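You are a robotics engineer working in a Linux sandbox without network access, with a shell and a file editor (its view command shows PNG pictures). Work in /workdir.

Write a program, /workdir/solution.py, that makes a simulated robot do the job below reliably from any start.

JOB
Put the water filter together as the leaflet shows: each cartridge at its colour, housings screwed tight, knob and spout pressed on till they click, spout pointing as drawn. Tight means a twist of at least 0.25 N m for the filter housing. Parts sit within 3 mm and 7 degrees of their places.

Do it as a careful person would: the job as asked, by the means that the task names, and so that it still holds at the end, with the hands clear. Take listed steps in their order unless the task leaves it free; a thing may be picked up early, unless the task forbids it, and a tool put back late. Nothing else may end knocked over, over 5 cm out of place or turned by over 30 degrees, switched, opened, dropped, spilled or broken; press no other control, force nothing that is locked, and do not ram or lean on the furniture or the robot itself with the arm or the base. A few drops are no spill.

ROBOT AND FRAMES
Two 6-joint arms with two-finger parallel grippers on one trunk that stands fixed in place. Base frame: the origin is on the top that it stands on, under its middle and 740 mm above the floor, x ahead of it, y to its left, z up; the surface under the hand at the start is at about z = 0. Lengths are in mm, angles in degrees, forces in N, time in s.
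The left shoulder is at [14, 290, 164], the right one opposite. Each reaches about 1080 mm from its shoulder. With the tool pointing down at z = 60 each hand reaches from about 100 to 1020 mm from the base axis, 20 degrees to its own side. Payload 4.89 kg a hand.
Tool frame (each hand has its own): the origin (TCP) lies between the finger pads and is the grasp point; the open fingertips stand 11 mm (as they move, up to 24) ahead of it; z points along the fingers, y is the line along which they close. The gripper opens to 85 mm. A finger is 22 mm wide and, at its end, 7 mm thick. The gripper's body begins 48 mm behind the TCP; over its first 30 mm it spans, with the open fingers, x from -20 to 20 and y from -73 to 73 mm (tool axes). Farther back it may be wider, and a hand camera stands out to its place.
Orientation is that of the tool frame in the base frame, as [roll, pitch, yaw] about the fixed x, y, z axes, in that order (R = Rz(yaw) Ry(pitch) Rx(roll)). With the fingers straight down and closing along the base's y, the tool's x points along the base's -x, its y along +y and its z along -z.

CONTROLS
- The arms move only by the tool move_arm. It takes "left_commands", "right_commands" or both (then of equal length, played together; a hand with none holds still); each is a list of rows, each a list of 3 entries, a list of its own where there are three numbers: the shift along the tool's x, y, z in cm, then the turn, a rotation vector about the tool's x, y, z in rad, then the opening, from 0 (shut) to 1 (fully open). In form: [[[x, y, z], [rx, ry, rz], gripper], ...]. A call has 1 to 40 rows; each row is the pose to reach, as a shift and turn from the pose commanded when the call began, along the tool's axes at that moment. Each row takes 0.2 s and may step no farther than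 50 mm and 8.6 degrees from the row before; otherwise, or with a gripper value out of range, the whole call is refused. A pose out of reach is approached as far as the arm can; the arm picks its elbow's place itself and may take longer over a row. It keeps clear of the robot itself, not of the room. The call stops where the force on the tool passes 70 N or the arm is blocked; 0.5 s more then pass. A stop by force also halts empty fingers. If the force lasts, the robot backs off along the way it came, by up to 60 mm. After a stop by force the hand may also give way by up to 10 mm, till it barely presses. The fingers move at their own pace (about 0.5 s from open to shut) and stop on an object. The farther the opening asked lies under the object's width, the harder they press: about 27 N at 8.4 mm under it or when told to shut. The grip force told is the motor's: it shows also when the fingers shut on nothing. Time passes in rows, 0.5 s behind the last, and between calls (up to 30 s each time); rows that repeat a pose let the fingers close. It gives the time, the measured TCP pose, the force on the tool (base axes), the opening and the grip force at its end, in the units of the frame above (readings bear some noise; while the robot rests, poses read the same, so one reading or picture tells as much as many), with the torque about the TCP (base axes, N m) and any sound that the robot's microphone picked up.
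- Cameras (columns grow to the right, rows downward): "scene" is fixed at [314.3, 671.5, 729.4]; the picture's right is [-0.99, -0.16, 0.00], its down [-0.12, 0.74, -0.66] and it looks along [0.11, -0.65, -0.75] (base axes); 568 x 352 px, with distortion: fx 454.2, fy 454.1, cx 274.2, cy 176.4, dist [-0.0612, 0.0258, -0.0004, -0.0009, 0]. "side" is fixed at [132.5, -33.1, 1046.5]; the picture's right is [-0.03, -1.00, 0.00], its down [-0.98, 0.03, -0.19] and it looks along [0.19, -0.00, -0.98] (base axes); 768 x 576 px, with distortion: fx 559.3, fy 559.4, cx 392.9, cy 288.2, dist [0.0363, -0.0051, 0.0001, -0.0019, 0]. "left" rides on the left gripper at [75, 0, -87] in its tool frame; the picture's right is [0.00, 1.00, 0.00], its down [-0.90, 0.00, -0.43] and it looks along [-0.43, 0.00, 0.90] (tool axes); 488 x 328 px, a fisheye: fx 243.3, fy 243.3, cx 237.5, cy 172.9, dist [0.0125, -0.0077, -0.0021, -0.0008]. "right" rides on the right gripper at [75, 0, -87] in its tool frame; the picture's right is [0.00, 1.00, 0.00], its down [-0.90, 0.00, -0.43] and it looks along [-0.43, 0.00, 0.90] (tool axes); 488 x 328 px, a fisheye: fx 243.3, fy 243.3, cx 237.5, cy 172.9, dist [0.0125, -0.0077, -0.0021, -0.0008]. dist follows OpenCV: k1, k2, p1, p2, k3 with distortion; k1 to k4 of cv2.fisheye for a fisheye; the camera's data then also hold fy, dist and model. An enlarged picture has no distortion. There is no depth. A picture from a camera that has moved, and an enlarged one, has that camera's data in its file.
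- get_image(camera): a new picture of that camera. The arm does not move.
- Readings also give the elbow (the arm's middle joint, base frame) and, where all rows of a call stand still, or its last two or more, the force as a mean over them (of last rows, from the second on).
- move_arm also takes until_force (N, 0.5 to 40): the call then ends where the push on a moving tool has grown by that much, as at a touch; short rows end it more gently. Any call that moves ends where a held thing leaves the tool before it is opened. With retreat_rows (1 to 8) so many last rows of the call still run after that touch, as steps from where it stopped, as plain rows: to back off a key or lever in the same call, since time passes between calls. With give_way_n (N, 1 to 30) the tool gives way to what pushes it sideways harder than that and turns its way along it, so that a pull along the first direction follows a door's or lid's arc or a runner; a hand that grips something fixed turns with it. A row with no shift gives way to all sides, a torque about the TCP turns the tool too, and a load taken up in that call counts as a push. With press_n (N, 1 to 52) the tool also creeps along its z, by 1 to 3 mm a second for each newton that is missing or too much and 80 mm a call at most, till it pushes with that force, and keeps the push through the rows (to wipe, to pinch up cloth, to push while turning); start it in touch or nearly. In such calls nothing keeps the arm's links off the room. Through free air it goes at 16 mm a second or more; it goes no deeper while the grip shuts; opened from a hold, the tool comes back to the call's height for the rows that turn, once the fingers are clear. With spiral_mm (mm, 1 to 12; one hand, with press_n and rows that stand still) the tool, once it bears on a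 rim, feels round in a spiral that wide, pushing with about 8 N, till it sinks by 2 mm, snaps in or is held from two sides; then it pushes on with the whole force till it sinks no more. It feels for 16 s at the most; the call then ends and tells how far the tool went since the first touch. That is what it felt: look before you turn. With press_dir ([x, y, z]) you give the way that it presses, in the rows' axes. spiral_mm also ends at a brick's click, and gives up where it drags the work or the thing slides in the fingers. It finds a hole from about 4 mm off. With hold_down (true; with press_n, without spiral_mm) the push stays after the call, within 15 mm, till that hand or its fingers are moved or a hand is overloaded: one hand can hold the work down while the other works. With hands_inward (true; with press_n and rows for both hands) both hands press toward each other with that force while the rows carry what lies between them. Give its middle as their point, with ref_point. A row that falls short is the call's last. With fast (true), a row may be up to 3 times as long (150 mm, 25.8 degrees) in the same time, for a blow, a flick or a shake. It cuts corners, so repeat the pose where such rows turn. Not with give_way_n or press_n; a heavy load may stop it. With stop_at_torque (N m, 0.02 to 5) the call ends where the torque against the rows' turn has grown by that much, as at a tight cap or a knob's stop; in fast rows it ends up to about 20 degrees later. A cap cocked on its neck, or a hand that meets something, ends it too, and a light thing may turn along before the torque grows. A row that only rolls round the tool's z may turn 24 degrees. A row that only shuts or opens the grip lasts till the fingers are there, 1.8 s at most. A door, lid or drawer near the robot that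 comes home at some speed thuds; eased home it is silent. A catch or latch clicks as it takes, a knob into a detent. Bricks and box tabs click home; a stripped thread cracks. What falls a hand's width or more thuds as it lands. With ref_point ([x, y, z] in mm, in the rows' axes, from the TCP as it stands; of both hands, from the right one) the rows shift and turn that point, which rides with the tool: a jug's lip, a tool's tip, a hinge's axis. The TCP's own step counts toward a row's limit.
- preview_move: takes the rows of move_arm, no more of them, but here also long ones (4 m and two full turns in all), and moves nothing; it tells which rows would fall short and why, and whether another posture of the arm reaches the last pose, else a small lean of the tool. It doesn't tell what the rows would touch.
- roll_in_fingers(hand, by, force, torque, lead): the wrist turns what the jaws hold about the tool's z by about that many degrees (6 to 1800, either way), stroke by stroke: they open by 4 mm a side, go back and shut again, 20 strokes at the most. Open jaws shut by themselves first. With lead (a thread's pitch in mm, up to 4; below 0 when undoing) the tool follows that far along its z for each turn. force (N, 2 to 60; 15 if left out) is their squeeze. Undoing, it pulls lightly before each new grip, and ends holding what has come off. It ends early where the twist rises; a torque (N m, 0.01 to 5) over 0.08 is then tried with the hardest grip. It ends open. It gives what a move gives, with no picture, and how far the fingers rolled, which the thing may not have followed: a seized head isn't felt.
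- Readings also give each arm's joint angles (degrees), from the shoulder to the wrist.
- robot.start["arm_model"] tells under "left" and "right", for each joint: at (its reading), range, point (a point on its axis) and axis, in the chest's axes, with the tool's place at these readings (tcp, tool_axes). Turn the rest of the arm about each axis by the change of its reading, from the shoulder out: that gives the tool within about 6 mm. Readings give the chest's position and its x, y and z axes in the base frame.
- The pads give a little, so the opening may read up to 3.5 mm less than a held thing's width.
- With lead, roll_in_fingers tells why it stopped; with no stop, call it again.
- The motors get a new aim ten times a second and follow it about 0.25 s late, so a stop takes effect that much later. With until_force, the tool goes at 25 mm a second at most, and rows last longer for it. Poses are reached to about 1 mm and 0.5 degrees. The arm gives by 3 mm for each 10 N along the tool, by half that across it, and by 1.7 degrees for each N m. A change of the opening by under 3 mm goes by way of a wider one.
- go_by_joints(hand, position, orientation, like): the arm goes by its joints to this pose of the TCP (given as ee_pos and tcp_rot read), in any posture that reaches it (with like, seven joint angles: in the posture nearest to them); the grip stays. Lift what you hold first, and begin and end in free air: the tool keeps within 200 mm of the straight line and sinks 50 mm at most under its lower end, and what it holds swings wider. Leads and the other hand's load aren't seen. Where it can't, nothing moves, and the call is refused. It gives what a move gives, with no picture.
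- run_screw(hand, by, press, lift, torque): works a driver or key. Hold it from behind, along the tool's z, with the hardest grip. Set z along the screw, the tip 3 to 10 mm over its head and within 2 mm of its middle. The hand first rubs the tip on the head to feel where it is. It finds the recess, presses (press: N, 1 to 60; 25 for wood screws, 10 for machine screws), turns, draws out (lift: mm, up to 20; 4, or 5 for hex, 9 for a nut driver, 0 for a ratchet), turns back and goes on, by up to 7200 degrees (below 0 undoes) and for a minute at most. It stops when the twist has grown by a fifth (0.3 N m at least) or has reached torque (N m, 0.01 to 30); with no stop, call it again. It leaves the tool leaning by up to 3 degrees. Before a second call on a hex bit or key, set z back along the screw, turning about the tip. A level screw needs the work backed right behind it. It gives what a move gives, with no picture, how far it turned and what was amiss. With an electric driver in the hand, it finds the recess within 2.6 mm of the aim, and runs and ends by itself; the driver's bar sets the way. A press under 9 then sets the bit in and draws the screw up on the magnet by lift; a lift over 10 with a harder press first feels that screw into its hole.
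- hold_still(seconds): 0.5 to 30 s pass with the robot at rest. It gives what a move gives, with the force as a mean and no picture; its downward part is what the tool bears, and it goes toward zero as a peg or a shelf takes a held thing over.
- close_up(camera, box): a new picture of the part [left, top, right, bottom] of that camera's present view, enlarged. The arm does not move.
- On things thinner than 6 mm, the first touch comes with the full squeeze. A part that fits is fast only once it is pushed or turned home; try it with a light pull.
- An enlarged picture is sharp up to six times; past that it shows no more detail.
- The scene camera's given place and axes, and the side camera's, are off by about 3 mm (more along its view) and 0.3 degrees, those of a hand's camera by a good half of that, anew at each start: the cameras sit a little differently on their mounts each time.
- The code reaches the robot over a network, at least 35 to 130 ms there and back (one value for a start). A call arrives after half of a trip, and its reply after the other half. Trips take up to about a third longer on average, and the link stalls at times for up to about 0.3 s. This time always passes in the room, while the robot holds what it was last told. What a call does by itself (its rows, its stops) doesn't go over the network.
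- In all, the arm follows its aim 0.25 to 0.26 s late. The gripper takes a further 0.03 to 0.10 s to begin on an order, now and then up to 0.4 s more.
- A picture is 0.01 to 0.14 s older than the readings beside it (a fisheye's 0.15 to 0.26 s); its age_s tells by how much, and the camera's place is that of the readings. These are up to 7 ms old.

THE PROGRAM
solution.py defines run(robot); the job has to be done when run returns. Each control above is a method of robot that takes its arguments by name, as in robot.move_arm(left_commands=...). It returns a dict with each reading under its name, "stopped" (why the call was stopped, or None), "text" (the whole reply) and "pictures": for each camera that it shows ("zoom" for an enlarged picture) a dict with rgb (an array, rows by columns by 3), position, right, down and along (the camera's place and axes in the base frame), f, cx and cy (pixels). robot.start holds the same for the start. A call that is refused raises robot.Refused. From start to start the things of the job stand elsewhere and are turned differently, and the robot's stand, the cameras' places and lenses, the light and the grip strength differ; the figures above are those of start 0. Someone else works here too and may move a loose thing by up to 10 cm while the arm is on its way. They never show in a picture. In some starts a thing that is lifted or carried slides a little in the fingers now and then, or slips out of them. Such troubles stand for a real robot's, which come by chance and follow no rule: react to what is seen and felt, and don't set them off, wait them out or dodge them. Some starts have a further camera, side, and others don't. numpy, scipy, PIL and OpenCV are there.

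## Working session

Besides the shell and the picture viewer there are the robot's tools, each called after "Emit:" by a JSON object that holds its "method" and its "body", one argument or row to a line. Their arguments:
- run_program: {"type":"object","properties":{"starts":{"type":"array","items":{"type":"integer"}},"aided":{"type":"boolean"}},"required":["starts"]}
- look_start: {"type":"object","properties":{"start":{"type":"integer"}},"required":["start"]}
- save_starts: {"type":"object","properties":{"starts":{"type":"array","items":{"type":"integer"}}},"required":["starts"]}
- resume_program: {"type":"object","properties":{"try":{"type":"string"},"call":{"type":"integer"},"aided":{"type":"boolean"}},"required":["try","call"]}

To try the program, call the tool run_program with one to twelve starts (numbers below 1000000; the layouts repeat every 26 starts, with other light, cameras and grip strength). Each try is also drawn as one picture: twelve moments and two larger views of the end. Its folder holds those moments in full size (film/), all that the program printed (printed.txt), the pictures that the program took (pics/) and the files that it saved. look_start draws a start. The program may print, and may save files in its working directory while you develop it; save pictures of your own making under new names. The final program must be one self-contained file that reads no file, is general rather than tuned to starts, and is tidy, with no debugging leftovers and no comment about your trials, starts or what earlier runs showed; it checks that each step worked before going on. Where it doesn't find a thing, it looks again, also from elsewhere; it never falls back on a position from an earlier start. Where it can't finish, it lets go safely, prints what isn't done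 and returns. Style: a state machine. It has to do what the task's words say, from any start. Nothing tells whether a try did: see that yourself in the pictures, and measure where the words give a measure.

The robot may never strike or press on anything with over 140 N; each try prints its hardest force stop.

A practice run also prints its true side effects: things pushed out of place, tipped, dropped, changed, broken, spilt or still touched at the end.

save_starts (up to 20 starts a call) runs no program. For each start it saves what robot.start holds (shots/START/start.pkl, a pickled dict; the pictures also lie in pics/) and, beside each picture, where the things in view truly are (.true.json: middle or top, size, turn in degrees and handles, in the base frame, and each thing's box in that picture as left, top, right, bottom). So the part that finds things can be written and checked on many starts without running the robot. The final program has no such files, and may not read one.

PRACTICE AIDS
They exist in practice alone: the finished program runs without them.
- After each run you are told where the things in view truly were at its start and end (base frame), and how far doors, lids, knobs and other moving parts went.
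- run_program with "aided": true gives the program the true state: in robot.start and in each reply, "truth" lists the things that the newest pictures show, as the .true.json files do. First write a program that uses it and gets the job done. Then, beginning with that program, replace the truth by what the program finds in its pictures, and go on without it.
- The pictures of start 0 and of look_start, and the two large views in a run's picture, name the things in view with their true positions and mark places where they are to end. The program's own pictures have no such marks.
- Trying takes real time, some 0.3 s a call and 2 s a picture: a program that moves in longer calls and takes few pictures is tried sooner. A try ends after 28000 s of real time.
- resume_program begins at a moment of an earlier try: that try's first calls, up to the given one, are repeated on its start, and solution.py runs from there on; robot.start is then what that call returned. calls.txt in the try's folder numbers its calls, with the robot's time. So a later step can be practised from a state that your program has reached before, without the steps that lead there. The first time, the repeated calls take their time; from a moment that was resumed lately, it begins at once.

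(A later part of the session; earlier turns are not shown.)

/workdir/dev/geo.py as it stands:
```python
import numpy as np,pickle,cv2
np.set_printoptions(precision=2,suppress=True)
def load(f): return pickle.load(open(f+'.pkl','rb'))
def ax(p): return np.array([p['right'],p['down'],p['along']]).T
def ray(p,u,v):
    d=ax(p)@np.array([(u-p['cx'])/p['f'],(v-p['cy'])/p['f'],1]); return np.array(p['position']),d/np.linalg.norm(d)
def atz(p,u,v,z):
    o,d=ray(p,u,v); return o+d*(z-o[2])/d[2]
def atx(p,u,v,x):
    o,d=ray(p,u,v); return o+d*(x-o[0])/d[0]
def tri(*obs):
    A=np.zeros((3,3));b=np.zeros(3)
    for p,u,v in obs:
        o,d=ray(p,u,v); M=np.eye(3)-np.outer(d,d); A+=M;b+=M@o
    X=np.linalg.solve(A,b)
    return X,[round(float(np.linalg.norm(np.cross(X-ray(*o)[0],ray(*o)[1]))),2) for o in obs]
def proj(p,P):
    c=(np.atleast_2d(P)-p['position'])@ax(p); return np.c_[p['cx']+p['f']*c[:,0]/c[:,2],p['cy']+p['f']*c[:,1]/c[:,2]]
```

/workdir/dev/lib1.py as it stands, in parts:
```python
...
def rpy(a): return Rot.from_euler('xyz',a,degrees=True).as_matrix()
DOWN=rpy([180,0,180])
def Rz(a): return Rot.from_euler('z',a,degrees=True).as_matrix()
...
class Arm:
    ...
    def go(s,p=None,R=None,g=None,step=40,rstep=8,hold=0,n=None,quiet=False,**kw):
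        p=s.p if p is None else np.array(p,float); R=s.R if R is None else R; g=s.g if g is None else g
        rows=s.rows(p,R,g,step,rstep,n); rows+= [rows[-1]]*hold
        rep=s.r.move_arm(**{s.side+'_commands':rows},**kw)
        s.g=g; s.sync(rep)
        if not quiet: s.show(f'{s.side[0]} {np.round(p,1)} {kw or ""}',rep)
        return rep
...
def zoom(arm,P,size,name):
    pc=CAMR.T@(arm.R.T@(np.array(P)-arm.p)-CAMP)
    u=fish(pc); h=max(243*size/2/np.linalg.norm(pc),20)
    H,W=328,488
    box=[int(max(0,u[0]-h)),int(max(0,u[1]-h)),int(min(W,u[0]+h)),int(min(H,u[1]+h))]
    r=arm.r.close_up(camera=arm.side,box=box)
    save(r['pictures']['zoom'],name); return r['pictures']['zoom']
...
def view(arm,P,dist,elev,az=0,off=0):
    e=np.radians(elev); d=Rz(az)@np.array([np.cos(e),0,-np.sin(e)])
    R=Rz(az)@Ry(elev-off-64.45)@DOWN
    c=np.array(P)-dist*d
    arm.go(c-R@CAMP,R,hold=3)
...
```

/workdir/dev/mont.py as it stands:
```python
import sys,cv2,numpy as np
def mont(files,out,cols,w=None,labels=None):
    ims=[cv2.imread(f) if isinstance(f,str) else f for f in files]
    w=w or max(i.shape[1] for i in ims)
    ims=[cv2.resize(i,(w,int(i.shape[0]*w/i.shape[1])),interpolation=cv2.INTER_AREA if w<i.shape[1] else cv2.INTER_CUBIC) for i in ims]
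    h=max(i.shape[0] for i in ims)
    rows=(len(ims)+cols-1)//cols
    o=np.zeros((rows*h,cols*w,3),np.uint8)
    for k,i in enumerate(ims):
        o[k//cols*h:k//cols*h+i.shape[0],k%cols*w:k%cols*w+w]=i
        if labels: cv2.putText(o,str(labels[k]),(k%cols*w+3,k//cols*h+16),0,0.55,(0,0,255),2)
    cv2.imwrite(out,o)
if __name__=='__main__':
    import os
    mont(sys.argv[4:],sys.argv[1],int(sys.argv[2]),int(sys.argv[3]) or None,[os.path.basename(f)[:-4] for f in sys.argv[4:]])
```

Emit:
{"method": "resume_program", "body": {
  "try": "008_start0",
  "call": 167,
  "aided": true
}}

```text
start 0: the program ran to its end; ended at 309 s after 37 calls; force stops 0; side effects: none; picture: runs/009_start0/film.png
truly, at the start (base frame, mm): filter seal middle [230.0, 134.0, 20.0], turned 110.0 degrees; sediment cartridge middle [355.0, 342.0, 45.0], turned 109.0 degrees; filter seal middle [256.0, 64.0, 20.0], turned 110.0 degrees; carbon cartridge middle [513.0, 152.0, 45.0], turned 80.0 degrees; filter seal middle [281.0, -7.0, 20.0], turned 110.0 degrees; mineral cartridge middle [368.0, 237.0, 45.0], turned -97.0 degrees; filter housing middle [257.0, -235.0, 59.0], turned 13.0 degrees; filter housing middle [266.0, -335.0, 59.0], turned -7.0 degrees; filter housing middle [368.0, -203.0, 59.0], turned -31.0 degrees; filter spout middle [448.0, -347.0, 101.0], turned -60.0 degrees; filter tap knob middle [292.0, -147.0, 12.0], turned -73.0 degrees; water filter leaflet middle [661.0, 55.0, 133.0], turned -91.0 degrees; spout holder middle [433.0, -322.0, 23.0], turned -85.0 degrees; water filter base middle [413.0, 30.0, 32.0], turned -90.0 degrees; tall plate hoop middle [506.0, -580.0, 64.0], turned -90.0 degrees; tall plate hoop middle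 [464.0, -580.0, 64.0], turned -90.0 degrees
truly, at the end (base frame, mm): filter seal middle [404.0, 150.0, 33.0], turned 115.0 degrees; sediment cartridge middle [405.0, 149.0, 92.0], turned 19.0 degrees; filter seal middle [405.0, 65.0, 33.0], turned 110.0 degrees; carbon cartridge middle [405.0, 64.0, 92.0], turned -11.0 degrees; filter seal middle [404.0, -20.0, 33.0], turned 110.0 degrees; mineral cartridge middle [376.0, 297.0, 18.0], turned 170.0 degrees; filter housing middle [257.0, -235.0, 59.0], turned 13.0 degrees; filter housing middle [266.0, -335.0, 59.0], turned -7.0 degrees; filter housing middle [404.0, 65.0, 93.0], turned -41.0 degrees; filter spout middle [537.0, -156.0, 9.0], turned 35.0 degrees; filter tap knob middle [376.0, -108.0, 47.0], turned -74.0 degrees; water filter base middle [412.0, 30.0, 32.0], turned -90.0 degrees; spout holder middle [433.0, -322.0, 23.0], turned -85.0 degrees; water filter leaflet middle [661.0, 55.0, 133.0], turned -91.0 degrees; seal board middle [256.0, 64.0, 9.0], turned -70.0 degrees
.5] [180.0, 0.1, 179.7] F [0.0, 0.0, -0.7] M [-0.01, 0.0, 0.03] gap 45.2 0.1 t 280.7 
[([376.0, -108.0, 47.0], -74.0, 0)]
r [ 400. -200.  280.]  got [400.1, -199.4, 280.6] [-179.9, -0.2, 120.2] F [-0.1, 0.0, 0.1] M [-0.01, -0.04, 0.0] gap 45.2 0.0 t 282.9 
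r [ 433. -322.  260.]  got [431.5, -319.8, 260.7] [179.7, 0.0, 119.9] F [0.7, -0.2, 0.4] M [0.04, 0.02, -0.05] gap 45.2 0.0 t 284.3 
r fine2 [ 435.5 -326.3  215. ] got [436.1, -326.0, 215.0] [179.9, 0.2, 120.3] F [-1.3, -0.9, 0.3] M [-0.01, -0.03, 0.01] gap 45.2 0.0 t 286.0 
r fine3 [ 435.5 -326.3  162. ] got [436.1, -326.4, 161.2] [-179.9, 0.0, 120.2] F [0.7, -0.2, 0.0] M [-0.01, -0.02, 0.04] gap 45.2 0.1 t 289.0 
r [ 436.1 -326.4  161.2]  got [436.1, -326.4, 161.3] [-180.0, 0.1, 119.8] F [0.3, -0.9, 0.0] M [-0.03, -0.06, 0.0] gap 9.8 26.7 t 290.6 
r [ 435.5 -326.3  215. ]  got [436.5, -326.9, 213.9] [-179.9, 0.0, 119.8] F [-0.2, 1.1, -0.8] M [0.03, 0.0, -0.01] gap 9.8 26.6 t 292.4 
[([448.0, -348.0, 153.0], -61.0, 2), ([433.0, -322.0, 23.0], -85.0, 0)]
r [ 435.5 -326.3  290. ]  got [435.7, -326.1, 288.7] [-179.9, 0.0, 120.3] F [-0.4, 0.3, -1.6] M [-0.01, -0.02, 0.0] gap 9.8 26.8 t 293.4 
r [ 428.5 -113.   290. ]  got [425.5, -114.1, 293.0] [-179.9, -0.3, 90.0] F [-0.1, 0.5, -0.8] M [0.0, 0.01, -0.04] gap 9.8 26.7 t 295.4 
r fine3 [ 428.5 -113.   208. ] got [428.3, -112.1, 207.8] [-179.7, -0.2, 90.0] F [0.5, 0.0, -0.6] M [0.01, 0.0, 0.01] gap 9.8 26.7 t 298.1 
[([428.0, -135.0, 145.0], -90.0, 4), ([433.0, -322.0, 23.0], -85.0, 0)]
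r [ 428.5 -113.   170. ] {'until_force': 4} got [427.4, -112.5, 201.5] [-179.7, -0.1, 90.0] F [0.6, -0.1, 0.6] M [0.03, 0.0, -0.01] gap 9.8 26.5 t 300.0 stopped in row 6 (right hand): touch
r [ 427.4 -112.5  201.5] {'press_n': 8} got [427.8, -112.5, 201.4] [-179.6, -0.1, 90.0] F [1.1, -1.2, 7.5] M [-0.01, 0.15, 0.02] gap 9.8 26.5 t 302.0 
r [ 427.8 -112.5  201.4] {'press_n': 15} got [427.7, -112.5, 201.3] [-179.8, -0.2, 90.0] F [-0.2, -1.4, 14.3] M [-0.02, 0.08, 0.02] gap 9.8 27.0 t 304.0 
r [ 427.7 -112.5  201.3] {'press_n': 20} got [428.2, -112.4, 201.4] [-179.7, -0.2, 90.0] F [-0.9, -2.1, 19.4] M [0.0, 0.17, 0.02] gap 9.8 26.7 t 305.9 
r [ 428.2 -112.4  201.4]  got [428.1, -112.4, 201.4] [-179.6, -0.1, 90.0] F [0.4, -0.1, 0.9] M [-0.04, 0.01, -0.02] gap 44.8 0.0 t 307.8 
r [ 428.1 -112.4  281.4]  got [426.5, -111.1, 272.4] [-179.7, -0.2, 90.0] F [0.6, -0.3, -0.8] M [0.02, 0.02, 0.0] gap 44.8 0.1 t 308.7 
[([537.0, -156.0, 9.0], 35.0, 93), ([433.0, -322.0, 23.0], -85.0, 0)]
```

```bash
cd /workdir && head -14 runs/009_start0/printed.txt | cut -c1-220
```

```text
r [ 376.7 -107.6   76.6] {'press_n': 8} got [376.6, -108.3, 66.3] [179.9, 0.2, 179.7] F [1.4, -4.1, 2.5] M [-0.07, 0.0, -0.01] gap 25.8 27.0 t 269.6 heard: snap
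r [ 376.6 -108.3   66.3] {'press_n': 15} got [376.6, -108.4, 65.8] [180.0, 0.2, 179.7] F [-3.1, -5.9, 15.5] M [-0.1, 0.04, -0.05] gap 25.8 26.8 t 271.6 
r [ 376.6 -108.4   68.8] {'until_force': 20} got [376.6, -108.4, 65.8] [-179.9, 0.3, 179.6] F [2.7, -7.9, 7.1] M [-0.15, -0.01, -0.02] gap 25.8 27.0 t 272.8 
hold_still {'seconds': 0.5} got [376.6, -108.3, 65.8] [-179.9, 0.3, 179.7] F [3.0, -7.8, 7.7] M [-0.12, 0.01, -0.02] gap 25.8 26.8 t 273.8 
r [ 376.6 -108.3   66.8]  got [376.6, -108.3, 65.8] [-179.9, 0.3, 179.7] F [4.1, -5.3, 2.3] M [-0.14, -0.11, -0.02] gap 25.8 26.7 t 274.6 
hold_still {'seconds': 0.5} got [376.5, -108.3, 65.8] [-179.9, 0.4, 179.7] F [3.2, -5.7, 1.7] M [-0.13, -0.07, 0.0] gap 25.8 26.7 t 275.7 
r [ 376.5 -108.3   63.8]  got [376.5, -108.3, 65.8] [-179.8, 0.4, 179.7] F [2.7, -6.9, 7.4] M [-0.22, 0.0, 0.01] gap 25.8 26.5 t 276.6 
hold_still {'seconds': 0.5} got [376.5, -108.3, 65.7] [-179.8, 0.3, 179.7] F [2.9, -6.8, 7.2] M [-0.19, -0.02, -0.01] gap 25.8 26.9 t 277.7 
r [ 376.5 -108.3   65.7]  got [376.5, -108.4, 65.7] [-179.8, 0.3, 179.7] F [-0.7, -0.2, -0.4] M [-0.02, 0.02, 0.03] gap 45.2 0.0 t 279.5 
r [ 376.5 -108.4  185.7]  got [377.4, -109.2, 181.5] [180.0, 0.1, 179.7] F [0.0, 0.0, -0.7] M [-0.01, 0.0, 0.03] gap 45.2 0.1 t 280.7 
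[([376.0, -108.0, 47.0], -74.0, 0)]
r [ 400. -200.  280.]  got [400.1, -199.4, 280.6] [-179.9, -0.2, 120.2] F [-0.1, 0.0, 0.1] M [-0.01, -0.04, 0.0] gap 45.2 0.0 t 282.9 
r [ 433. -322.  260.]  got [431.5, -319.8, 260.7] [179.7, 0.0, 119.9] F [0.7, -0.2, 0.4] M [0.04, 0.02, -0.05] gap 45.2 0.0 t 284.3 
r fine2 [ 435.5 -326.3  215. ] got [436.1, -326.0, 215.0] [179.9, 0.2, 120.3] F [-1.3, -0.9, 0.3] M [-0.01, -0.03, 0.01] gap 45.2 0.0 t 286.0 
```

```bash
cd /workdir
python3 - <<'E'
import pickle,numpy as np
from scipy.spatial.transform import Rotation as Rot
np.set_printoptions(precision=2,suppress=True)
CAMR=np.array([[0,1,0],[-0.9022,0,-0.4313],[-0.4313,0,0.9022]]).T
for s in list(range(8))+[26,52]:
    d=pickle.load(open(f'shots/{s}/start.pkl','rb')); o=[]
    for k in('left','right'):
        R=Rot.from_euler('xyz',d[k+'_tcp_rot'],degrees=True).as_matrix(); p=d['pictures'][k]
        A=R.T@np.array([p['right'],p['down'],p['along']]).T
        o+=[R.T@(p['position']-d[k+'_ee_pos']),np.degrees(Rot.from_matrix(CAMR.T@A).as_rotvec()),p['cx'],p['cy'],p['dist'][0]]
    print(s,*o)
E
```

```text
0 [ 75.1  -0.  -86.2] [ 0.    0.01 -0.03] 237.5 172.9 0.0125 [ 74.5  -1.9 -86.9] [ 0.01  0.01 -0.02] 237.5 172.9 0.0125
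1 [ 75.   -0.1 -85.8] [ 0.06 -0.    0.05] 237.5 172.9 0.0125 [ 76.1   1.6 -86.7] [0.08 0.02 0.05] 237.5 172.9 0.0125
2 [ 75.   -0.1 -86.5] [ 0.06 -0.13 -0.04] 237.5 172.9 0.0125 [ 75.3   1.5 -87.1] [ 0.08 -0.12 -0.05] 237.5 172.9 0.0125
3 [ 75.3  -0.2 -86.1] [-0.04 -0.08 -0.08] 237.5 172.9 0.0125 [ 73.9   1.1 -87.1] [ 0.01 -0.06 -0.07] 237.5 172.9 0.0125
4 [ 75.3  -0.1 -86. ] [ 0.04 -0.04 -0.05] 237.5 172.9 0.0125 [ 76.5   1.1 -86.9] [ 0.02 -0.02 -0.04] 237.5 172.9 0.0125
5 [ 75.1   0.  -86.4] [-0.02 -0.02  0.05] 237.5 172.9 0.0125 [ 74.8  -1.7 -87.2] [ 0.01 -0.03  0.06] 237.5 172.9 0.0125
6 [ 75.   -0.2 -86.5] [ 0.1  -0.07 -0.01] 237.5 172.9 0.0125 [ 74.8  -1.3 -86.8] [ 0.14 -0.06  0.02] 237.5 172.9 0.0125
7 [ 75.1   0.1 -86.1] [ 0.04 -0.03  0.02] 237.5 172.9 0.0125 [ 72.9   0.  -87. ] [0.01 0.   0.02] 237.5 172.9 0.0125
26 [ 74.8   0.  -85.8] [ 0.09  0.01 -0.03] 237.5 172.9 0.0125 [ 75.4   2.  -86.8] [ 0.11  0.05 -0.01] 237.5 172.9 0.0125
52 [ 75.    -0.17 -86.3 ] [ 0.03  0.11 -0.03] 237.5 172.9 0.0125 [ 75.     1.48 -87.  ] [ 0.01  0.1  -0.04] 237.5 172.9 0.0125
```

```bash
cd /workdir && cat > dev/kin0.py <<'E'
SH,UP,FO,SIDE,WR,TOOL=164.,425.,392.,134.,100.,242.
class Kin:
    def __init__(s,side):
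        s.M=np.diag([1,1 if side=='right' else -1,1.]); s.base=s.M@np.array([60,-420,0.])
    def ik(s,p,R):
        p=s.M@(np.asarray(p)-s.base); R=s.M@R@s.M; z=R[:,2]; W=p-TOOL*z; r=np.hypot(*W[:2])
        if r<=SIDE: return None
        q1=np.arctan2(W[1],W[0])-np.arcsin(SIDE/r); u=np.array([np.cos(q1),np.sin(q1),0]); n=np.array([-u[1],u[0],0])
        a=np.cross(z,n); a/=np.linalg.norm(a); P=W-WR*a; h,v=P@u,P[2]-SH
        c=(h*h+v*v-UP**2-FO**2)/(2*UP*FO)
        if abs(c)>1: return None
        q3=np.arccos(c); q2=np.arctan2(h,v)-np.arctan2(FO*np.sin(q3),UP+FO*c)
        q4=q2+q3+np.arctan2(a[2],a@u)
        return np.degrees([q1,q2,q3,q4,np.arccos(-z@n),np.arctan2(z@np.cross(-a,R[:,0]),-a@R[:,0])])
E
python3 - <<'E'
exec(open('dev/lib1.py').read()); exec(open('dev/kin0.py').read())
for s in (0,5,9):
    d=pickle.load(open(f'shots/{s}/start.pkl','rb'))
    for k in('left','right'): print(Kin(k).ik(d[k+'_ee_pos'],rpy(d[k+'_tcp_rot'])),d[k+'_joint angles'])
print(Kin('right').ik([404.9, 64.8, 149.7],rpy([-179.9, 0.7, 46.2])),[41.6, 18.1, 0.0, 98.4, 115.8, 90.0, 175.4])
print(Kin('right').ik([404.3, 65.4, 143.1],rpy([180.0, 0.5, -87.5])),[41.5, 18.0, 0.0, 99.8, 118.2, 89.6, -51.0])
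E
cat dev/lib1.py dev/kin0.py > solution.py; cat >> solution.py <<'E'
def run(robot):
    L=Arm(robot,'left'); R=Arm(robot,'right')
    log=[]
    R.go([430,-230,300],DOWN)
    L.go([400,200,400],DOWN)
    # lying cartridge and spout
    view(L,[376,297,18],220,90,0,20); zoom(L,[376,297,18],130,'ly_top')
    view(L,[376,297,18],220,50,0,20); zoom(L,[376,297,18],130,'ly_a')
    view(L,[376,297,18],220,50,80,20); zoom(L,[376,297,18],130,'ly_b')
    L.go([400,250,300],Rz(0)@DOWN); L.go([400,250,300],Rz(-90)@DOWN)
    view(L,[376,297,18],220,50,-100,20); zoom(L,[376,297,18],130,'ly_c')
    L.go([400,250,300],Rz(-90)@DOWN)
    view(R,[537,-156,9],300,90,0,20); zoom(R,[537,-156,9],220,'ly_sp')
    R.go([430,-130,260],Rz(90)@DOWN); R.go([430,-130,260],Rz(90)@DOWN)
    view(L,[430,-130,310],330,10,-90,15)
    print(L.last['left_joint angles'],Kin('left').ik(L.p,L.R))
    for g in (85,56,30):
        R.go(g=g/85,hold=2); zoom(L,[430,-130,330],260,f'side_g{g}'); log.append((g,R.p,R.R))
        if g==85:
            R.go([430,-130,260],DOWN); R.go([430,-130,260],Rz(-90)@DOWN)
            zoom(L,[430,-130,330],260,f'front_g{g}'); log.append((g,R.p,R.R))
            R.go([430,-130,260],DOWN); zoom(L,[430,-130,360],300,f'prof'); log.append((g,R.p,R.R))
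            R.go([430,-130,260],Rz(-90)@DOWN)
    pickle.dump(log,open('log.pkl','wb'))
    L.go([400,250,300],Rz(-90)@DOWN)
    view(L,[0,0,60],330,35,-110,20); zoom(L,[0,0,70],300,'mast_a')
    print(L.last['left_joint angles'],Kin('left').ik(L.p,L.R))
    L.go([200,100,330],Rz(-170)@DOWN)
    view(L,[20,0,60],380,70,-170,20); zoom(L,[0,0,70],300,'mast_b')
E
```

```text
[19.34 17.12 78.72 95.84 90.   19.34] [19.3, 17.1, 0.0, 78.8, 95.9, 90.0, 19.3]
[ 3.36 -6.12 99.92 93.8  90.    3.36] [3.4, -6.1, 0.0, 99.9, 93.8, 90.0, 3.4]
[ 2.29  7.6  88.75 96.35 90.    2.29] [2.3, 7.6, 0.0, 88.7, 96.4, 90.0, 2.3]
[16.12  6.77 86.23 93.   90.   16.12] [16.1, 6.8, 0.0, 86.2, 93.0, 90.0, 16.1]
[ 8.59 -0.82 97.05 96.23 90.    8.59] [8.6, -0.8, 0.0, 97.1, 96.2, 90.0, 8.6]
[12.12  2.46 86.32 88.79 90.   12.12] [12.1, 2.5, 0.0, 86.3, 88.8, 90.0, 12.1]
[ 41.54  18.08  98.45 115.82  90.04 175.34] [41.6, 18.1, 0.0, 98.4, 115.8, 90.0, 175.4]
[ 41.48  18.06  99.86 118.23  90.39 -51.02] [41.5, 18.0, 0.0, 99.8, 118.2, 89.6, -51.0]
```

Emit:
{"method": "resume_program", "body": {
  "try": "009_start0",
  "call": 204
}}

```text
start 0: the program ran to its end; ended at 369 s after 36 calls; force stops 0; side effects: none; picture: runs/010_start0/film.png
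truly, at the start (base frame, mm): filter seal middle [230.0, 134.0, 20.0], turned 110.0 degrees; sediment cartridge middle [355.0, 342.0, 45.0], turned 109.0 degrees; filter seal middle [256.0, 64.0, 20.0], turned 110.0 degrees; carbon cartridge middle [513.0, 152.0, 45.0], turned 80.0 degrees; filter seal middle [281.0, -7.0, 20.0], turned 110.0 degrees; mineral cartridge middle [368.0, 237.0, 45.0], turned -97.0 degrees; filter housing middle [257.0, -235.0, 59.0], turned 13.0 degrees; filter housing middle [266.0, -335.0, 59.0], turned -7.0 degrees; filter housing middle [368.0, -203.0, 59.0], turned -31.0 degrees; filter spout middle [448.0, -347.0, 101.0], turned -60.0 degrees; filter tap knob middle [292.0, -147.0, 12.0], turned -73.0 degrees; water filter leaflet middle [661.0, 55.0, 133.0], turned -91.0 degrees; spout holder middle [433.0, -322.0, 23.0], turned -85.0 degrees; water filter base middle [413.0, 30.0, 32.0], turned -90.0 degrees; tall plate hoop middle [506.0, -580.0, 64.0], turned -90.0 degrees; tall plate hoop middle [464.0, -580.0, 64.0], turned -90.0 degrees
truly, at the end (base frame, mm): filter seal middle [404.0, 150.0, 33.0], turned 115.0 degrees; sediment cartridge middle [405.0, 149.0, 92.0], turned 19.0 degrees; filter seal middle [405.0, 65.0, 33.0], turned 110.0 degrees; carbon cartridge middle [404.0, 64.0, 92.0], turned -11.0 degrees; filter seal middle [404.0, -20.0, 33.0], turned 110.0 degrees; mineral cartridge middle [376.0, 297.0, 18.0], turned 170.0 degrees; filter housing middle [257.0, -235.0, 59.0], turned 13.0 degrees; filter housing middle [266.0, -335.0, 59.0], turned -7.0 degrees; filter housing middle [404.0, 65.0, 93.0], turned -41.0 degrees; filter spout middle [428.0, -138.0, 114.0], turned -90.0 degrees; filter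 tap knob middle [376.0, -108.0, 47.0], turned -74.0 degrees; water filter base middle [412.0, 30.0, 32.0], turned -90.0 degrees; spout holder middle [433.0, -322.0, 23.0], turned -85.0 degrees; water filter leaflet middle [661.0, 55.0, 133.0], turned -91.0 degrees; seal board middle [256.0, 64.0, 9.0], turned -70.0 degrees
[0.0, -0.04, 0.0] gap 54.7 0.0 t 331.8 
l [400. 250. 300.]  got [404.1, 249.5, 297.4] [-180.0, -0.3, 90.0] F [0.7, -0.1, 0.3] M [0.03, 0.02, -0.05] gap 54.7 0.0 t 333.4 
r [ 603.2 -156.   215.2]  got [602.1, -157.7, 210.6] [-179.9, -5.6, -179.9] F [0.2, 0.4, 0.1] M [0.02, -0.02, -0.02] gap 45.0 0.0 t 335.8 
r [ 430. -130.  260.]  got [430.3, -129.5, 261.5] [-179.9, -0.3, -90.1] F [-0.3, -0.6, 0.5] M [-0.05, 0.0, -0.01] gap 45.0 0.1 t 338.8 
r [ 430. -130.  260.]  got [430.7, -129.5, 260.2] [179.9, 0.2, -90.2] F [0.4, 0.0, 0.6] M [0.01, 0.02, 0.03] gap 45.0 0.0 t 339.6 
l [430.   87.2 407. ]  got [430.1, 87.1, 409.3] [179.9, 69.7, 89.6] F [-0.1, 0.5, 0.3] M [-0.01, 0.0, -0.01] gap 54.7 0.1 t 342.6 
[-4.4, -17.0, 0.0, 115.2, 86.0, 20.8, -103.1] [  -4.38  -16.9   115.1    85.76  159.19 -103.31]
r [ 430.7 -129.5  260.2]  got [430.7, -129.5, 260.3] [179.9, 0.2, -90.3] F [-0.1, -0.5, -1.2] M [-0.03, -0.01, -0.02] gap 84.8 0.0 t 344.1 
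r [ 430. -130.  260.]  got [429.7, -129.1, 260.0] [-179.9, 0.2, 180.0] F [0.3, 0.1, 0.2] M [-0.01, 0.0, 0.02] gap 84.8 0.1 t 347.2 
r [ 430. -130.  260.]  got [430.0, -129.1, 260.8] [-179.7, 0.1, 90.0] F [0.2, -0.1, 1.0] M [0.0, -0.01, 0.03] gap 84.8 0.1 t 350.1 
r [ 430. -130.  260.]  got [429.9, -130.8, 259.7] [179.6, -0.1, -179.8] F [-1.0, -0.1, -0.2] M [0.0, 0.01, -0.03] gap 84.8 0.0 t 353.2 
r [ 430. -130.  260.]  got [430.5, -129.8, 260.8] [180.0, 0.1, 90.0] F [0.9, 0.5, -0.8] M [0.0, -0.03, 0.01] gap 84.8 0.0 t 356.2 
r [ 430.5 -129.8  260.8]  got [430.5, -129.8, 260.7] [180.0, 0.1, 90.0] F [-0.4, 0.0, -0.3] M [0.0, -0.01, 0.02] gap 55.9 0.0 t 357.6 
r [ 430.5 -129.8  260.7]  got [430.5, -129.8, 260.7] [180.0, 0.1, 90.0] F [0.5, 0.0, -0.1] M [-0.01, 0.01, -0.01] gap 30.0 0.0 t 359.1 
l [400. 250. 300.]  got [400.3, 249.5, 303.1] [-179.9, 0.1, 90.4] F [0.3, -0.1, -0.7] M [0.02, 0.01, 0.0] gap 54.7 0.1 t 361.5 
l [ 53.2 146.1 249.7]  got [98.9, 164.9, 253.5] [-178.3, 42.7, 73.6] F [-0.5, 1.1, 0.6] M [0.0, -0.01, -0.02] gap 54.7 0.0 t 364.1 left hand out of reach, approached as far as the arm can: row 9 (row 9: the arm would meet the robot's body; short by 14.0 mm and 2.0 degrees)
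[-33.5, -71.1, 0.0, 132.2, 24.9, 65.6, -148.7] [ -33.44  -71.16  132.33   24.99  114.49 -148.61]
l [200. 100. 330.]  got [201.2, 96.3, 333.0] [-179.8, -0.1, 9.9] F [0.3, 0.5, -0.4] M [0.03, 0.03, -0.01] gap 54.7 0.0 t 366.8 
l [ 55.1   6.2 351.6]  got [55.3, 5.4, 350.9] [-179.9, 14.4, 10.1] F [0.1, -0.8, 0.6] M [0.0, -0.01, 0.0] gap 54.7 0.1 t 369.0
```

```bash
cd /workdir && python3 - <<'E'
import sys; sys.path.insert(0,'dev')
from geo import *
from mont import mont
D='runs/010_start0/'
log=pickle.load(open(D+'log.pkl','rb'))
ims=[]
for name,k,axis in(('front_g85',1,1),('prof',2,0),('side_g56',3,1),('side_g30',4,1)):
    p=load(D+name); g,P,R=log[k]
    a,z=np.meshgrid(np.arange(-125,125,0.5),np.arange(-215,35,0.5))
    X=P+a[...,None]*R[:,axis]+z[...,None]*R[:,2]
    uv=proj(p,X.reshape(-1,3)).reshape(*a.shape,2).astype(np.float32)
    im=cv2.remap(np.ascontiguousarray(p['rgb'][...,::-1]),uv[...,0],uv[...,1],1)
    im=(255*(im/255.)**0.6).astype(np.uint8)
    for v in range(-120,121,20): cv2.line(im,(250+2*v,0),(250+2*v,499),(0,0,255) if v%100==0 else (255,200,0),1)
    for v in range(-200,35,20): cv2.line(im,(0,430+2*v),(499,430+2*v),(0,0,255) if v%100==0 else (255,200,0),1)
    ims.append(im)
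mont(ims+[D+n+'.png' for n in('ly_a','ly_b','ly_c','mast_b')],'pics/m1.png',4,500)
E
```

```text
(no output)
```

View /workdir/pics/m1.png

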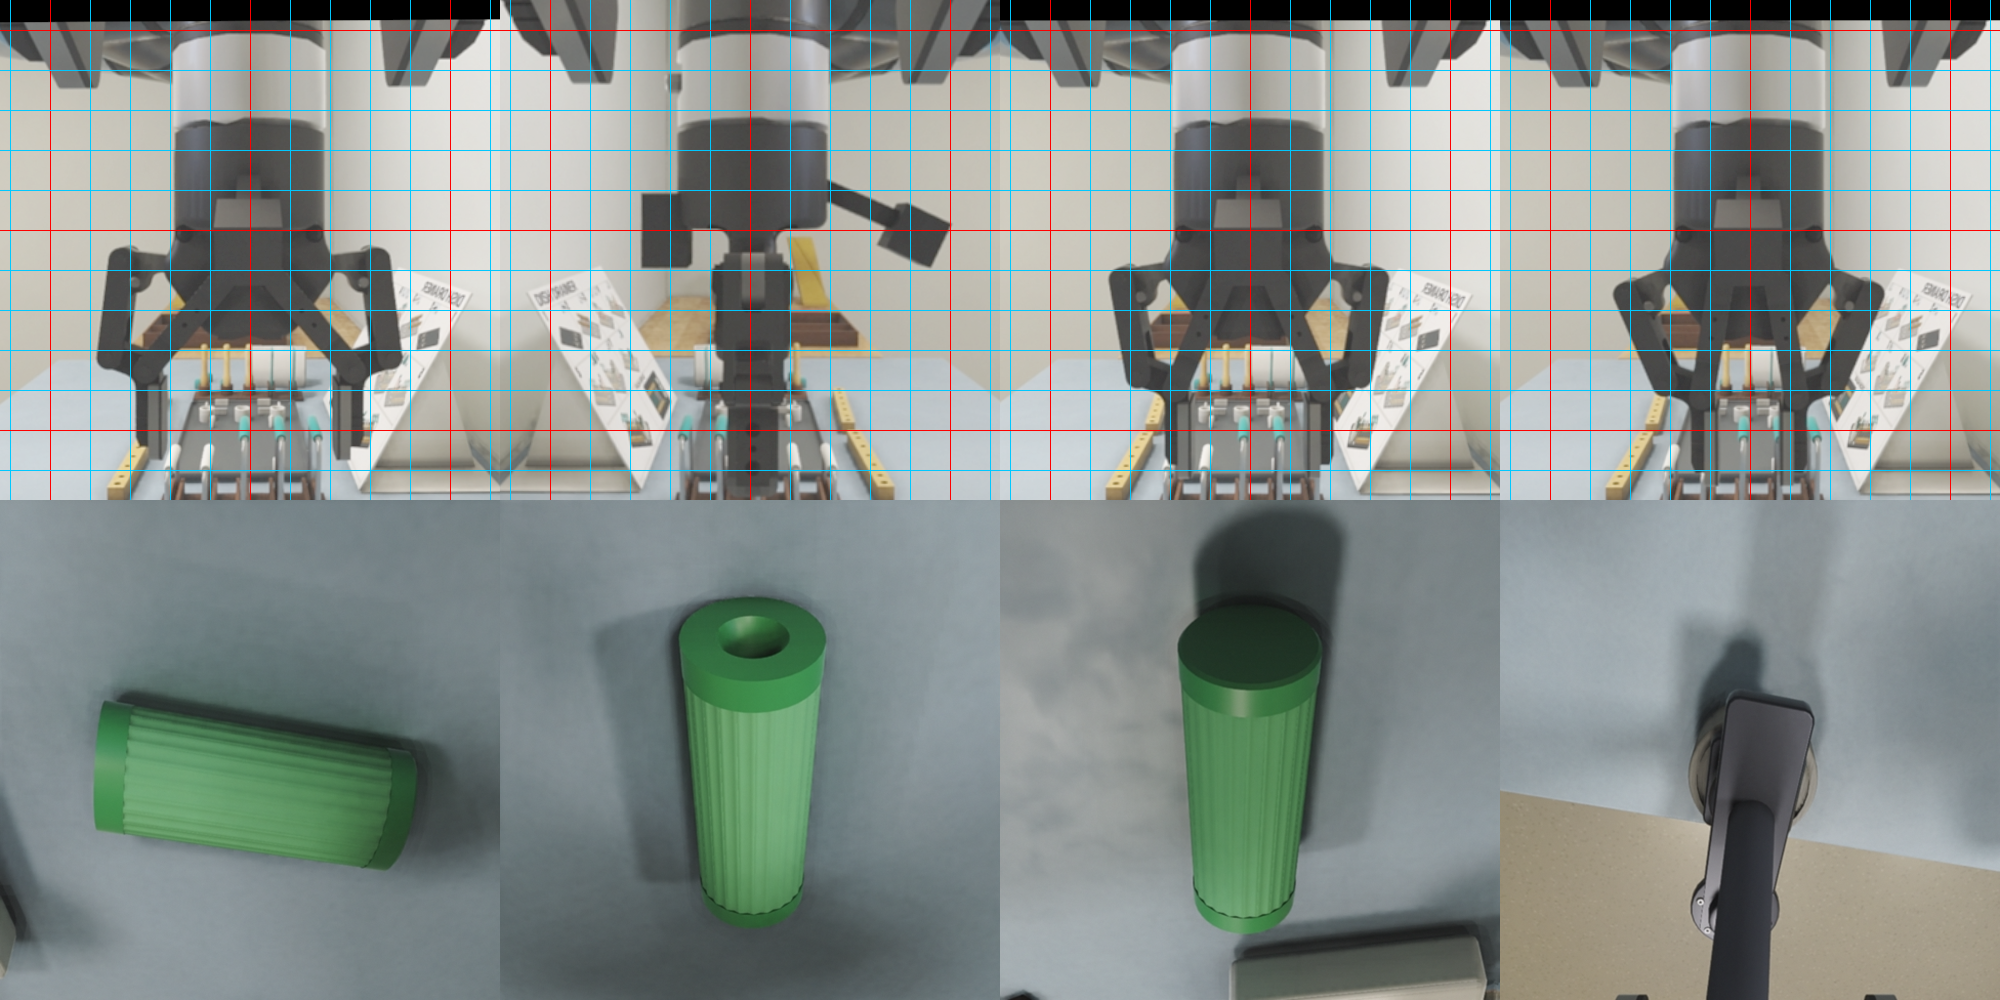

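```bash
cd /workdir
python3 - <<'E'
import sys; sys.path.insert(0,'dev')
from geo import *
import json
p=load('runs/010_start0/mast_b')
for z in(90,105): print([atz(p,(u-1500)*488/500,(v-500)*488/500,z) for u,v in((1728,692),(1813,708),(1692,908),(1779,912),(1745,805),(1790,812))])
print([atz(p,(u-1500)*488/500,(v-500)*488/500,40) for u,v in((1689,770),(1817,780))])
def cam(s,c): return json.load(open(f'shots/{s}/pics/000_{c}.json'))
def und(p,u,v):
    K=np.array([[p['f'],0,p['cx']],[0,p['fy'],p['cy']],[0,0,1]]); return cv2.undistortPoints(np.array([[[u,v]]],float),K,np.array(p['dist']),P=K)[0,0]
def aty(p,u,v,y=0):
    o,d=ray(p,*und(p,u,v)); return o+d*(y-o[1])/d[1]
a=cam(19,'scene'); print('19',[aty(a,u/1.5,v/1.5) for u,v in((318,372),(213,165),(200,110),(190,65),(248,100))])
a=cam(18,'scene'); print('18',[aty(a,u/1.5,(v-528)/1.5) for u,v in((232,748),(162,552),(288,757),(288,772),(172,740),(248,790))])
a=cam(21,'scene'); print('21',[aty(a,(u-1200)/1.5,(v-528)/1.5) for u,v in((1468,718),(1428,605),(1524,730),(1412,708))])
E
mkdir -p src; cat > src/a_head.py <<'E'
"""Assemble the water filter: seals, cartridges, housings, knob and spout, in the leaflet's order.

Everything is located with the hand cameras, by fitting the outlines of the known parts to the
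pictures. A small planner chooses the arm and the grasp, and a state machine takes one part at a
time from finding it to checking its seat. Lengths are in mm, angles in degrees.
"""
from dataclasses import dataclass
from itertools import product

import cv2
import numpy as np
from scipy.optimize import least_squares
from scipy.spatial.transform import Rotation

# ---------------------------------------------------------------------------------------------
# Geometry
# ---------------------------------------------------------------------------------------------

X, Y, UP = np.eye(3)
TOOL_DOWN = np.diag([-1.0, 1.0, -1.0])


def vec(*values):
    return np.array(values, float)


def norm(v):
    return np.linalg.norm(v, axis=-1)


def unit(v):
    return v / np.maximum(norm(v), 1e-9)[..., None]


def turn(axis, degrees):
    return Rotation.from_rotvec(np.radians(degrees) * axis).as_matrix()


def turn_vector(matrix):
    return Rotation.from_matrix(matrix).as_rotvec()


def turn_angle(matrix):
    return np.degrees(norm(turn_vector(matrix)))


def turn_onto(a, b):
    """The smallest rotation that takes direction a to direction b."""
    axis = np.cross(a, b)
    angle = np.degrees(np.arctan2(norm(axis), a @ b))
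    return turn(unit(axis) if norm(axis) > 1e-9 else X, angle)


def heading(v):
    return np.degrees(np.arctan2(v[1], v[0]))


def wrap(degrees):
    return (degrees + 180) % 360 - 180


def circle(radius, z, count=48):
    a = np.linspace(0, 2 * np.pi, count, endpoint=False)
    return np.stack([radius * np.cos(a), radius * np.sin(a), np.full(count, z)], axis=1)


def corners(xs, ys, zs):
    return np.array(list(product(xs, ys, zs)), float)


class Pose:
    """A frame: its origin p and its axes, the columns of R."""

    def __init__(self, p=(0, 0, 0), R=np.eye(3)):
        self.p, self.R = np.array(p, float), R

    def __matmul__(self, other):
        return Pose(self(other.p), self.R @ other.R)

    def __call__(self, points):
        return np.asarray(points) @ self.R.T + self.p

    def inverse(self):
        return Pose(-self.R.T @ self.p, self.R.T)

    def shifted(self, shift):
        return Pose(self.p + shift, self.R)

    def raised(self, height):
        return self.shifted(height * UP)

    @property
    def axis(self):
        return self.R[:, 2]

    @property
    def tilt(self):
        return np.degrees(np.arccos(np.clip(self.R[2, 2], -1, 1)))


def upright(point, yaw=0):
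    return Pose(point, turn(UP, yaw))


def tool_pose(point, yaw, lean=0):
    """The tool pointing down, leaning about its closing line and then turned about the vertical."""
    return Pose(point, turn(UP, yaw) @ turn(Y, -lean) @ TOOL_DOWN)


class Solid:
    """A box (three half sizes) or a cylinder (radius and half length) about a pose."""

    def __init__(self, pose, *half):
        self.local, self.half = pose.inverse(), np.array(half, float)

    def distance(self, points):
        d = np.abs(self.local(points))
        if len(self.half) == 2:
            d = np.stack([np.hypot(d[..., 0], d[..., 1]), d[..., 2]], axis=-1)
        d = d - self.half
        return norm(np.maximum(d, 0)) + np.minimum(d.max(axis=-1), 0)


def rod(a, b, radius):
    return Solid(Pose((a + b) / 2, turn_onto(UP, unit(b - a))), radius, norm(b - a) / 2)


E
cat > src/b_kin.py <<'E'
# ---------------------------------------------------------------------------------------------
# The robot's shape
# ---------------------------------------------------------------------------------------------

SHOULDER_Z, UPPER_ARM, FOREARM, WRIST_SIDE, WRIST_LINK, TOOL_LENGTH = 164, 425, 392, 134, 100, 242
JOINT_LOW = vec(-168, -93, 8, -64, 22, -171)
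JOINT_HIGH = vec(168, 110, 162, 271, 158, 171)
FULL_GAP = 85
CAMERA = Pose((75, 0, -87), turn(Y, -25.55) @ turn(UP, 90))
MAST = [rod(vec(0, 0, 0), vec(0, 0, 50), 52),
        Solid(upright((-35, 0, 75)), 95, 30, 32),
        rod(vec(-10, 0, 90), vec(-190, 0, 900), 24)]


def fingertip(gap):
    """How far the fingertips stand ahead of the TCP."""
    return np.sqrt(57.2 ** 2 - (gap / 2 - 5) ** 2) - 32.6


def hand_spheres(gap):
    """The gripper and its camera as rows of x, y, z and radius, in the tool frame."""
    half, tip = gap / 2, fingertip(gap)
    finger = [(x, half + 3.5, tip - 3.5, 3.5) for x in (-8, 0, 8)]
    finger += [(x, half + 5, tip - 12, 5.5) for x in (-6, 6)]
    finger += [(x, half + 7, tip - back, 7.5) for x in (-4.5, 4.5) for back in (22, 33)]
    finger += [(x, half + out, tip - 50, 12) for x in (-6, 6) for out in (8, 22)]
    finger += [(0, 39 + half / 2, tip - 72, 16), (0, 54 + half / 8, tip - 91, 16),
               (0, 20, -68, 21), (0, 28, -92, 21)]
    body = [(0, 0, z, 41) for z in (-125, -155, -185)]
    body += [(-42, 0, -100, 23), (55, 0, -112, 14), (82, 0, -97, 24)]
    return np.array(finger + [(x, -y, z, r) for x, y, z, r in finger] + body)


class Kinematics:
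    """One arm's joints and links. The left arm is the mirror image of the right one."""

    def __init__(self, side, base):
        self.mirror = vec(1, 1 if side == "right" else -1, 1)
        self.base = vec(base[0], base[1], 0)

    def joints(self, pose):
        """The elbow-up joint angles for a tool pose, or None where it is out of reach."""
        R = pose.R * np.outer(self.mirror, self.mirror)
        wrist = self.mirror * (pose.p - self.base) - TOOL_LENGTH * R[:, 2]
        radius = np.hypot(wrist[0], wrist[1])
        if radius <= WRIST_SIDE:
            return None
        pan = np.arctan2(wrist[1], wrist[0]) - np.arcsin(WRIST_SIDE / radius)
        out, side = vec(np.cos(pan), np.sin(pan), 0), vec(-np.sin(pan), np.cos(pan), 0)
        link = unit(np.cross(R[:, 2], side))
        ahead, above = (wrist - WRIST_LINK * link) @ out, wrist[2] - WRIST_LINK * link[2] - SHOULDER_Z
        cosine = (ahead ** 2 + above ** 2 - UPPER_ARM ** 2 - FOREARM ** 2) / (2 * UPPER_ARM * FOREARM)
        if abs(cosine) > 1:
            return None
        elbow = np.arccos(cosine)
        lift = np.arctan2(ahead, above) - np.arctan2(FOREARM * np.sin(elbow), UPPER_ARM + FOREARM * cosine)
        roll = np.arctan2(R[:, 2] @ np.cross(R[:, 0], link), -link @ R[:, 0])
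        return np.degrees([pan, lift, elbow, lift + elbow + np.arctan2(link[2], link @ out),
                           np.arccos(R[:, 2] @ side), roll])

    def reach(self, pose):
        """Like joints, but also None where a joint would be near its end."""
        q = self.joints(pose)
        return q if q is not None and np.all((q > JOINT_LOW) & (q < JOINT_HIGH)) else None

    def chain(self, qs):
        """For rows of joint angles: the axes and joints of the arm, and the tool's place and axes."""
        pan, lift, elbow, pitch, swing, roll = np.radians(np.atleast_2d(qs)).T[:, :, None]
        out, side = np.cos(pan) * X + np.sin(pan) * Y, np.cos(pan) * Y - np.sin(pan) * X
        bend, slope = lift + elbow, pitch - lift - elbow
        joint2 = SHOULDER_Z * UP + 0 * out
        joint3 = joint2 + UPPER_ARM * (np.sin(lift) * out + np.cos(lift) * UP)
        joint4 = joint3 + FOREARM * (np.sin(bend) * out + np.cos(bend) * UP)
        link = np.cos(slope) * out + np.sin(slope) * UP
        z = np.cos(swing) * side + np.sin(swing) * np.cross(side, link)
        x = -np.cos(roll) * link - np.sin(roll) * np.cross(z, link)
        m = self.mirror
        side, link, x, z = m * side, m * link, m * x, m * z
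        joints = [self.base + m * joint for joint in (joint2, joint3, joint4)]
        tcp = joints[2] + WRIST_SIDE * side + WRIST_LINK * link + TOOL_LENGTH * z
        return side, link, joints, tcp, np.stack([x, np.cross(z, x), z], axis=-1)

    def poses(self, qs):
        return [Pose(p, R) for p, R in zip(*self.chain(qs)[3:])]

    def spheres(self, qs, hand):
        """Centres and radii of spheres that fill the arm's groups of links, for rows of joint angles."""
        side, link, (shoulder, elbow, wrist), tcp, R = self.chain(qs)
        corner = wrist + WRIST_SIDE * side

        def row(a, b, radius, count):
            return [(a + (b - a) * t, radius) for t in np.linspace(0, 1, count)]

        def group(items):
            return np.stack([c for c, _ in items], axis=1), np.array([r for _, r in items], float)

        return {
            "shoulder": group(row(shoulder - 130 * UP, shoulder + 10 * UP, 66, 4)
                              + row(shoulder + 50 * side, shoulder + 158 * side, 60, 4)),
            "upper arm": group(row(shoulder + 138 * side, elbow + 138 * side, 52, 11)
                               + row(elbow + 27 * side, elbow + 147 * side, 58, 4)),
            "forearm": group(row(elbow + 7 * side, wrist + 7 * side, 42, 11)
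                             + row(wrist - 13 * side, wrist + 70 * side, 42, 3)),
            "wrist": group(row(corner - 10 * link, corner + 60 * link, 42, 3)
                           + row(tcp - 262 * R[..., 2], tcp - 215 * R[..., 2], 42, 2)),
            "hand": (tcp[:, None] + np.einsum("nij,kj->nki", R, hand[:, :3]), hand[:, 3]),
        }


def sphere_gap(a, b):
    """The least distance between two groups of spheres, for each row of joint angles."""
    (ca, ra), (cb, rb) = a, b
    squares = (ca ** 2).sum(-1)[:, :, None] + (cb ** 2).sum(-1)[:, None] - 2 * ca @ cb.transpose(0, 2, 1)
    return (np.sqrt(np.maximum(squares, 0)) - ra[:, None] - rb).min(axis=(1, 2))


E
cat src/a_head.py src/b_kin.py > solution.py; cat >> solution.py <<'E'
import re,pickle
def run(robot):
    s=robot.start; rng=np.random.default_rng(0); log=[]
    K={k:Kinematics(k,s['arm_model'][k]['point'][0]) for k in('left','right')}
    def cur(r,k): return Pose(r[k+'_ee_pos'],Rotation.from_euler('xyz',r[k+'_tcp_rot'],degrees=True).as_matrix())
    def rows(P0,poses,g): return [[((P0.inverse()@P).p/10).tolist(),turn_vector((P0.inverse()@P).R).tolist(),g] for P in poses]
    def jgo(k,q,g=1):
        nonlocal s
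        P0=cur(s,k); q0=K[k].joints(P0)
        s=robot.move_arm(**{k+'_commands':rows(P0,K[k].poses(np.linspace(q0,q,31)[1:]),g)}); print(s[k+'_joint angles'],s['text'][-300:] if 'out of' in s['text'] else '')
    jgo('right',vec(45,-20,60,40,90,0)); jgo('left',vec(15,-10,100,90,90,0),0.6)
    for stage in range(3):
        if stage==2: jgo('right',K['right'].joints(tool_pose((400,-150,300),0)))
        P0=cur(s,'left'); q0=K['left'].joints(P0); qo=K['right'].joints(cur(s,'right'))
        n=0
        while n<(90,70,40)[stage]:
            if stage==0: p=vec(60,420,0)+turn(UP,rng.uniform(-80,30))@vec(rng.uniform(120,220),0,rng.uniform(30,250))
            elif stage==1: p=vec(rng.uniform(-40,80),rng.uniform(-80,80),rng.choice([30,30,60,110,200,350]))
            else: p=vec(rng.uniform(300,500),rng.uniform(-200,-50),rng.uniform(100,500))
            q=K['left'].reach(tool_pose(p,rng.uniform(-180,180),rng.choice([0,0,15,-15,30,-30,45,-45])))
            if q is None: continue
            n+=1
            qm=K['left'].joints(K['left'].poses(q)[0].raised(150))
            qs=np.r_[np.linspace(q0,qm,21)[1:],np.linspace(qm,q,21)[1:]] if stage==1 else np.linspace(q0,q,41)[1:]
            try: r=robot.preview_move(left_commands=rows(P0,K['left'].poses(qs),0.6))
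            except robot.Refused as e: print(e); continue
            log.append((stage,qs,qo,r['text']))
    pickle.dump(log,open('log.pkl','wb'))
E
```

```text
[array([70.51, 27.22, 90.  ]), array([ 70.8 , -25.48,  90.  ]), array([-94.07,  33.96,  90.  ]), array([-85.52, -36.39,  90.  ]), array([ 1.01,  5.66, 90.  ]), array([  1.45, -26.35,  90.  ])]
[array([ 74.1 ,  26.98, 105.  ]), array([ 74.37, -23.29, 105.  ]), array([-82.89,  33.41, 105.  ]), array([-74.73, -33.69, 105.  ]), array([  7.8 ,   6.41, 105.  ]), array([  8.23, -24.12, 105.  ])]
[array([-1.13, 49.96, 40.  ]), array([  8.59, -48.69,  40.  ])]
19 [array([-16.32,   0.  , 120.85]), array([-157.59,    0.  ,  756.83]), array([-157.97,    0.  ,  850.34]), array([-157.41,    0.  ,  918.62]), array([-72.96,   0.  , 828.33])]
18 [array([-23.18,   0.  , 102.57]), array([-70.97,   0.  , 386.09]), array([ 71.49,   0.  , 109.16]), array([67.9 ,  0.  , 81.64]), array([-133.29,    0.  ,   91.77]), array([-9. ,  0. , 27.7])]
21 [array([-14.86,   0.  , 106.98]), array([-44.04,   0.  , 296.92]), array([ 83.21,   0.  , 117.05]), array([-121.52,    0.  ,   91.72])]
```

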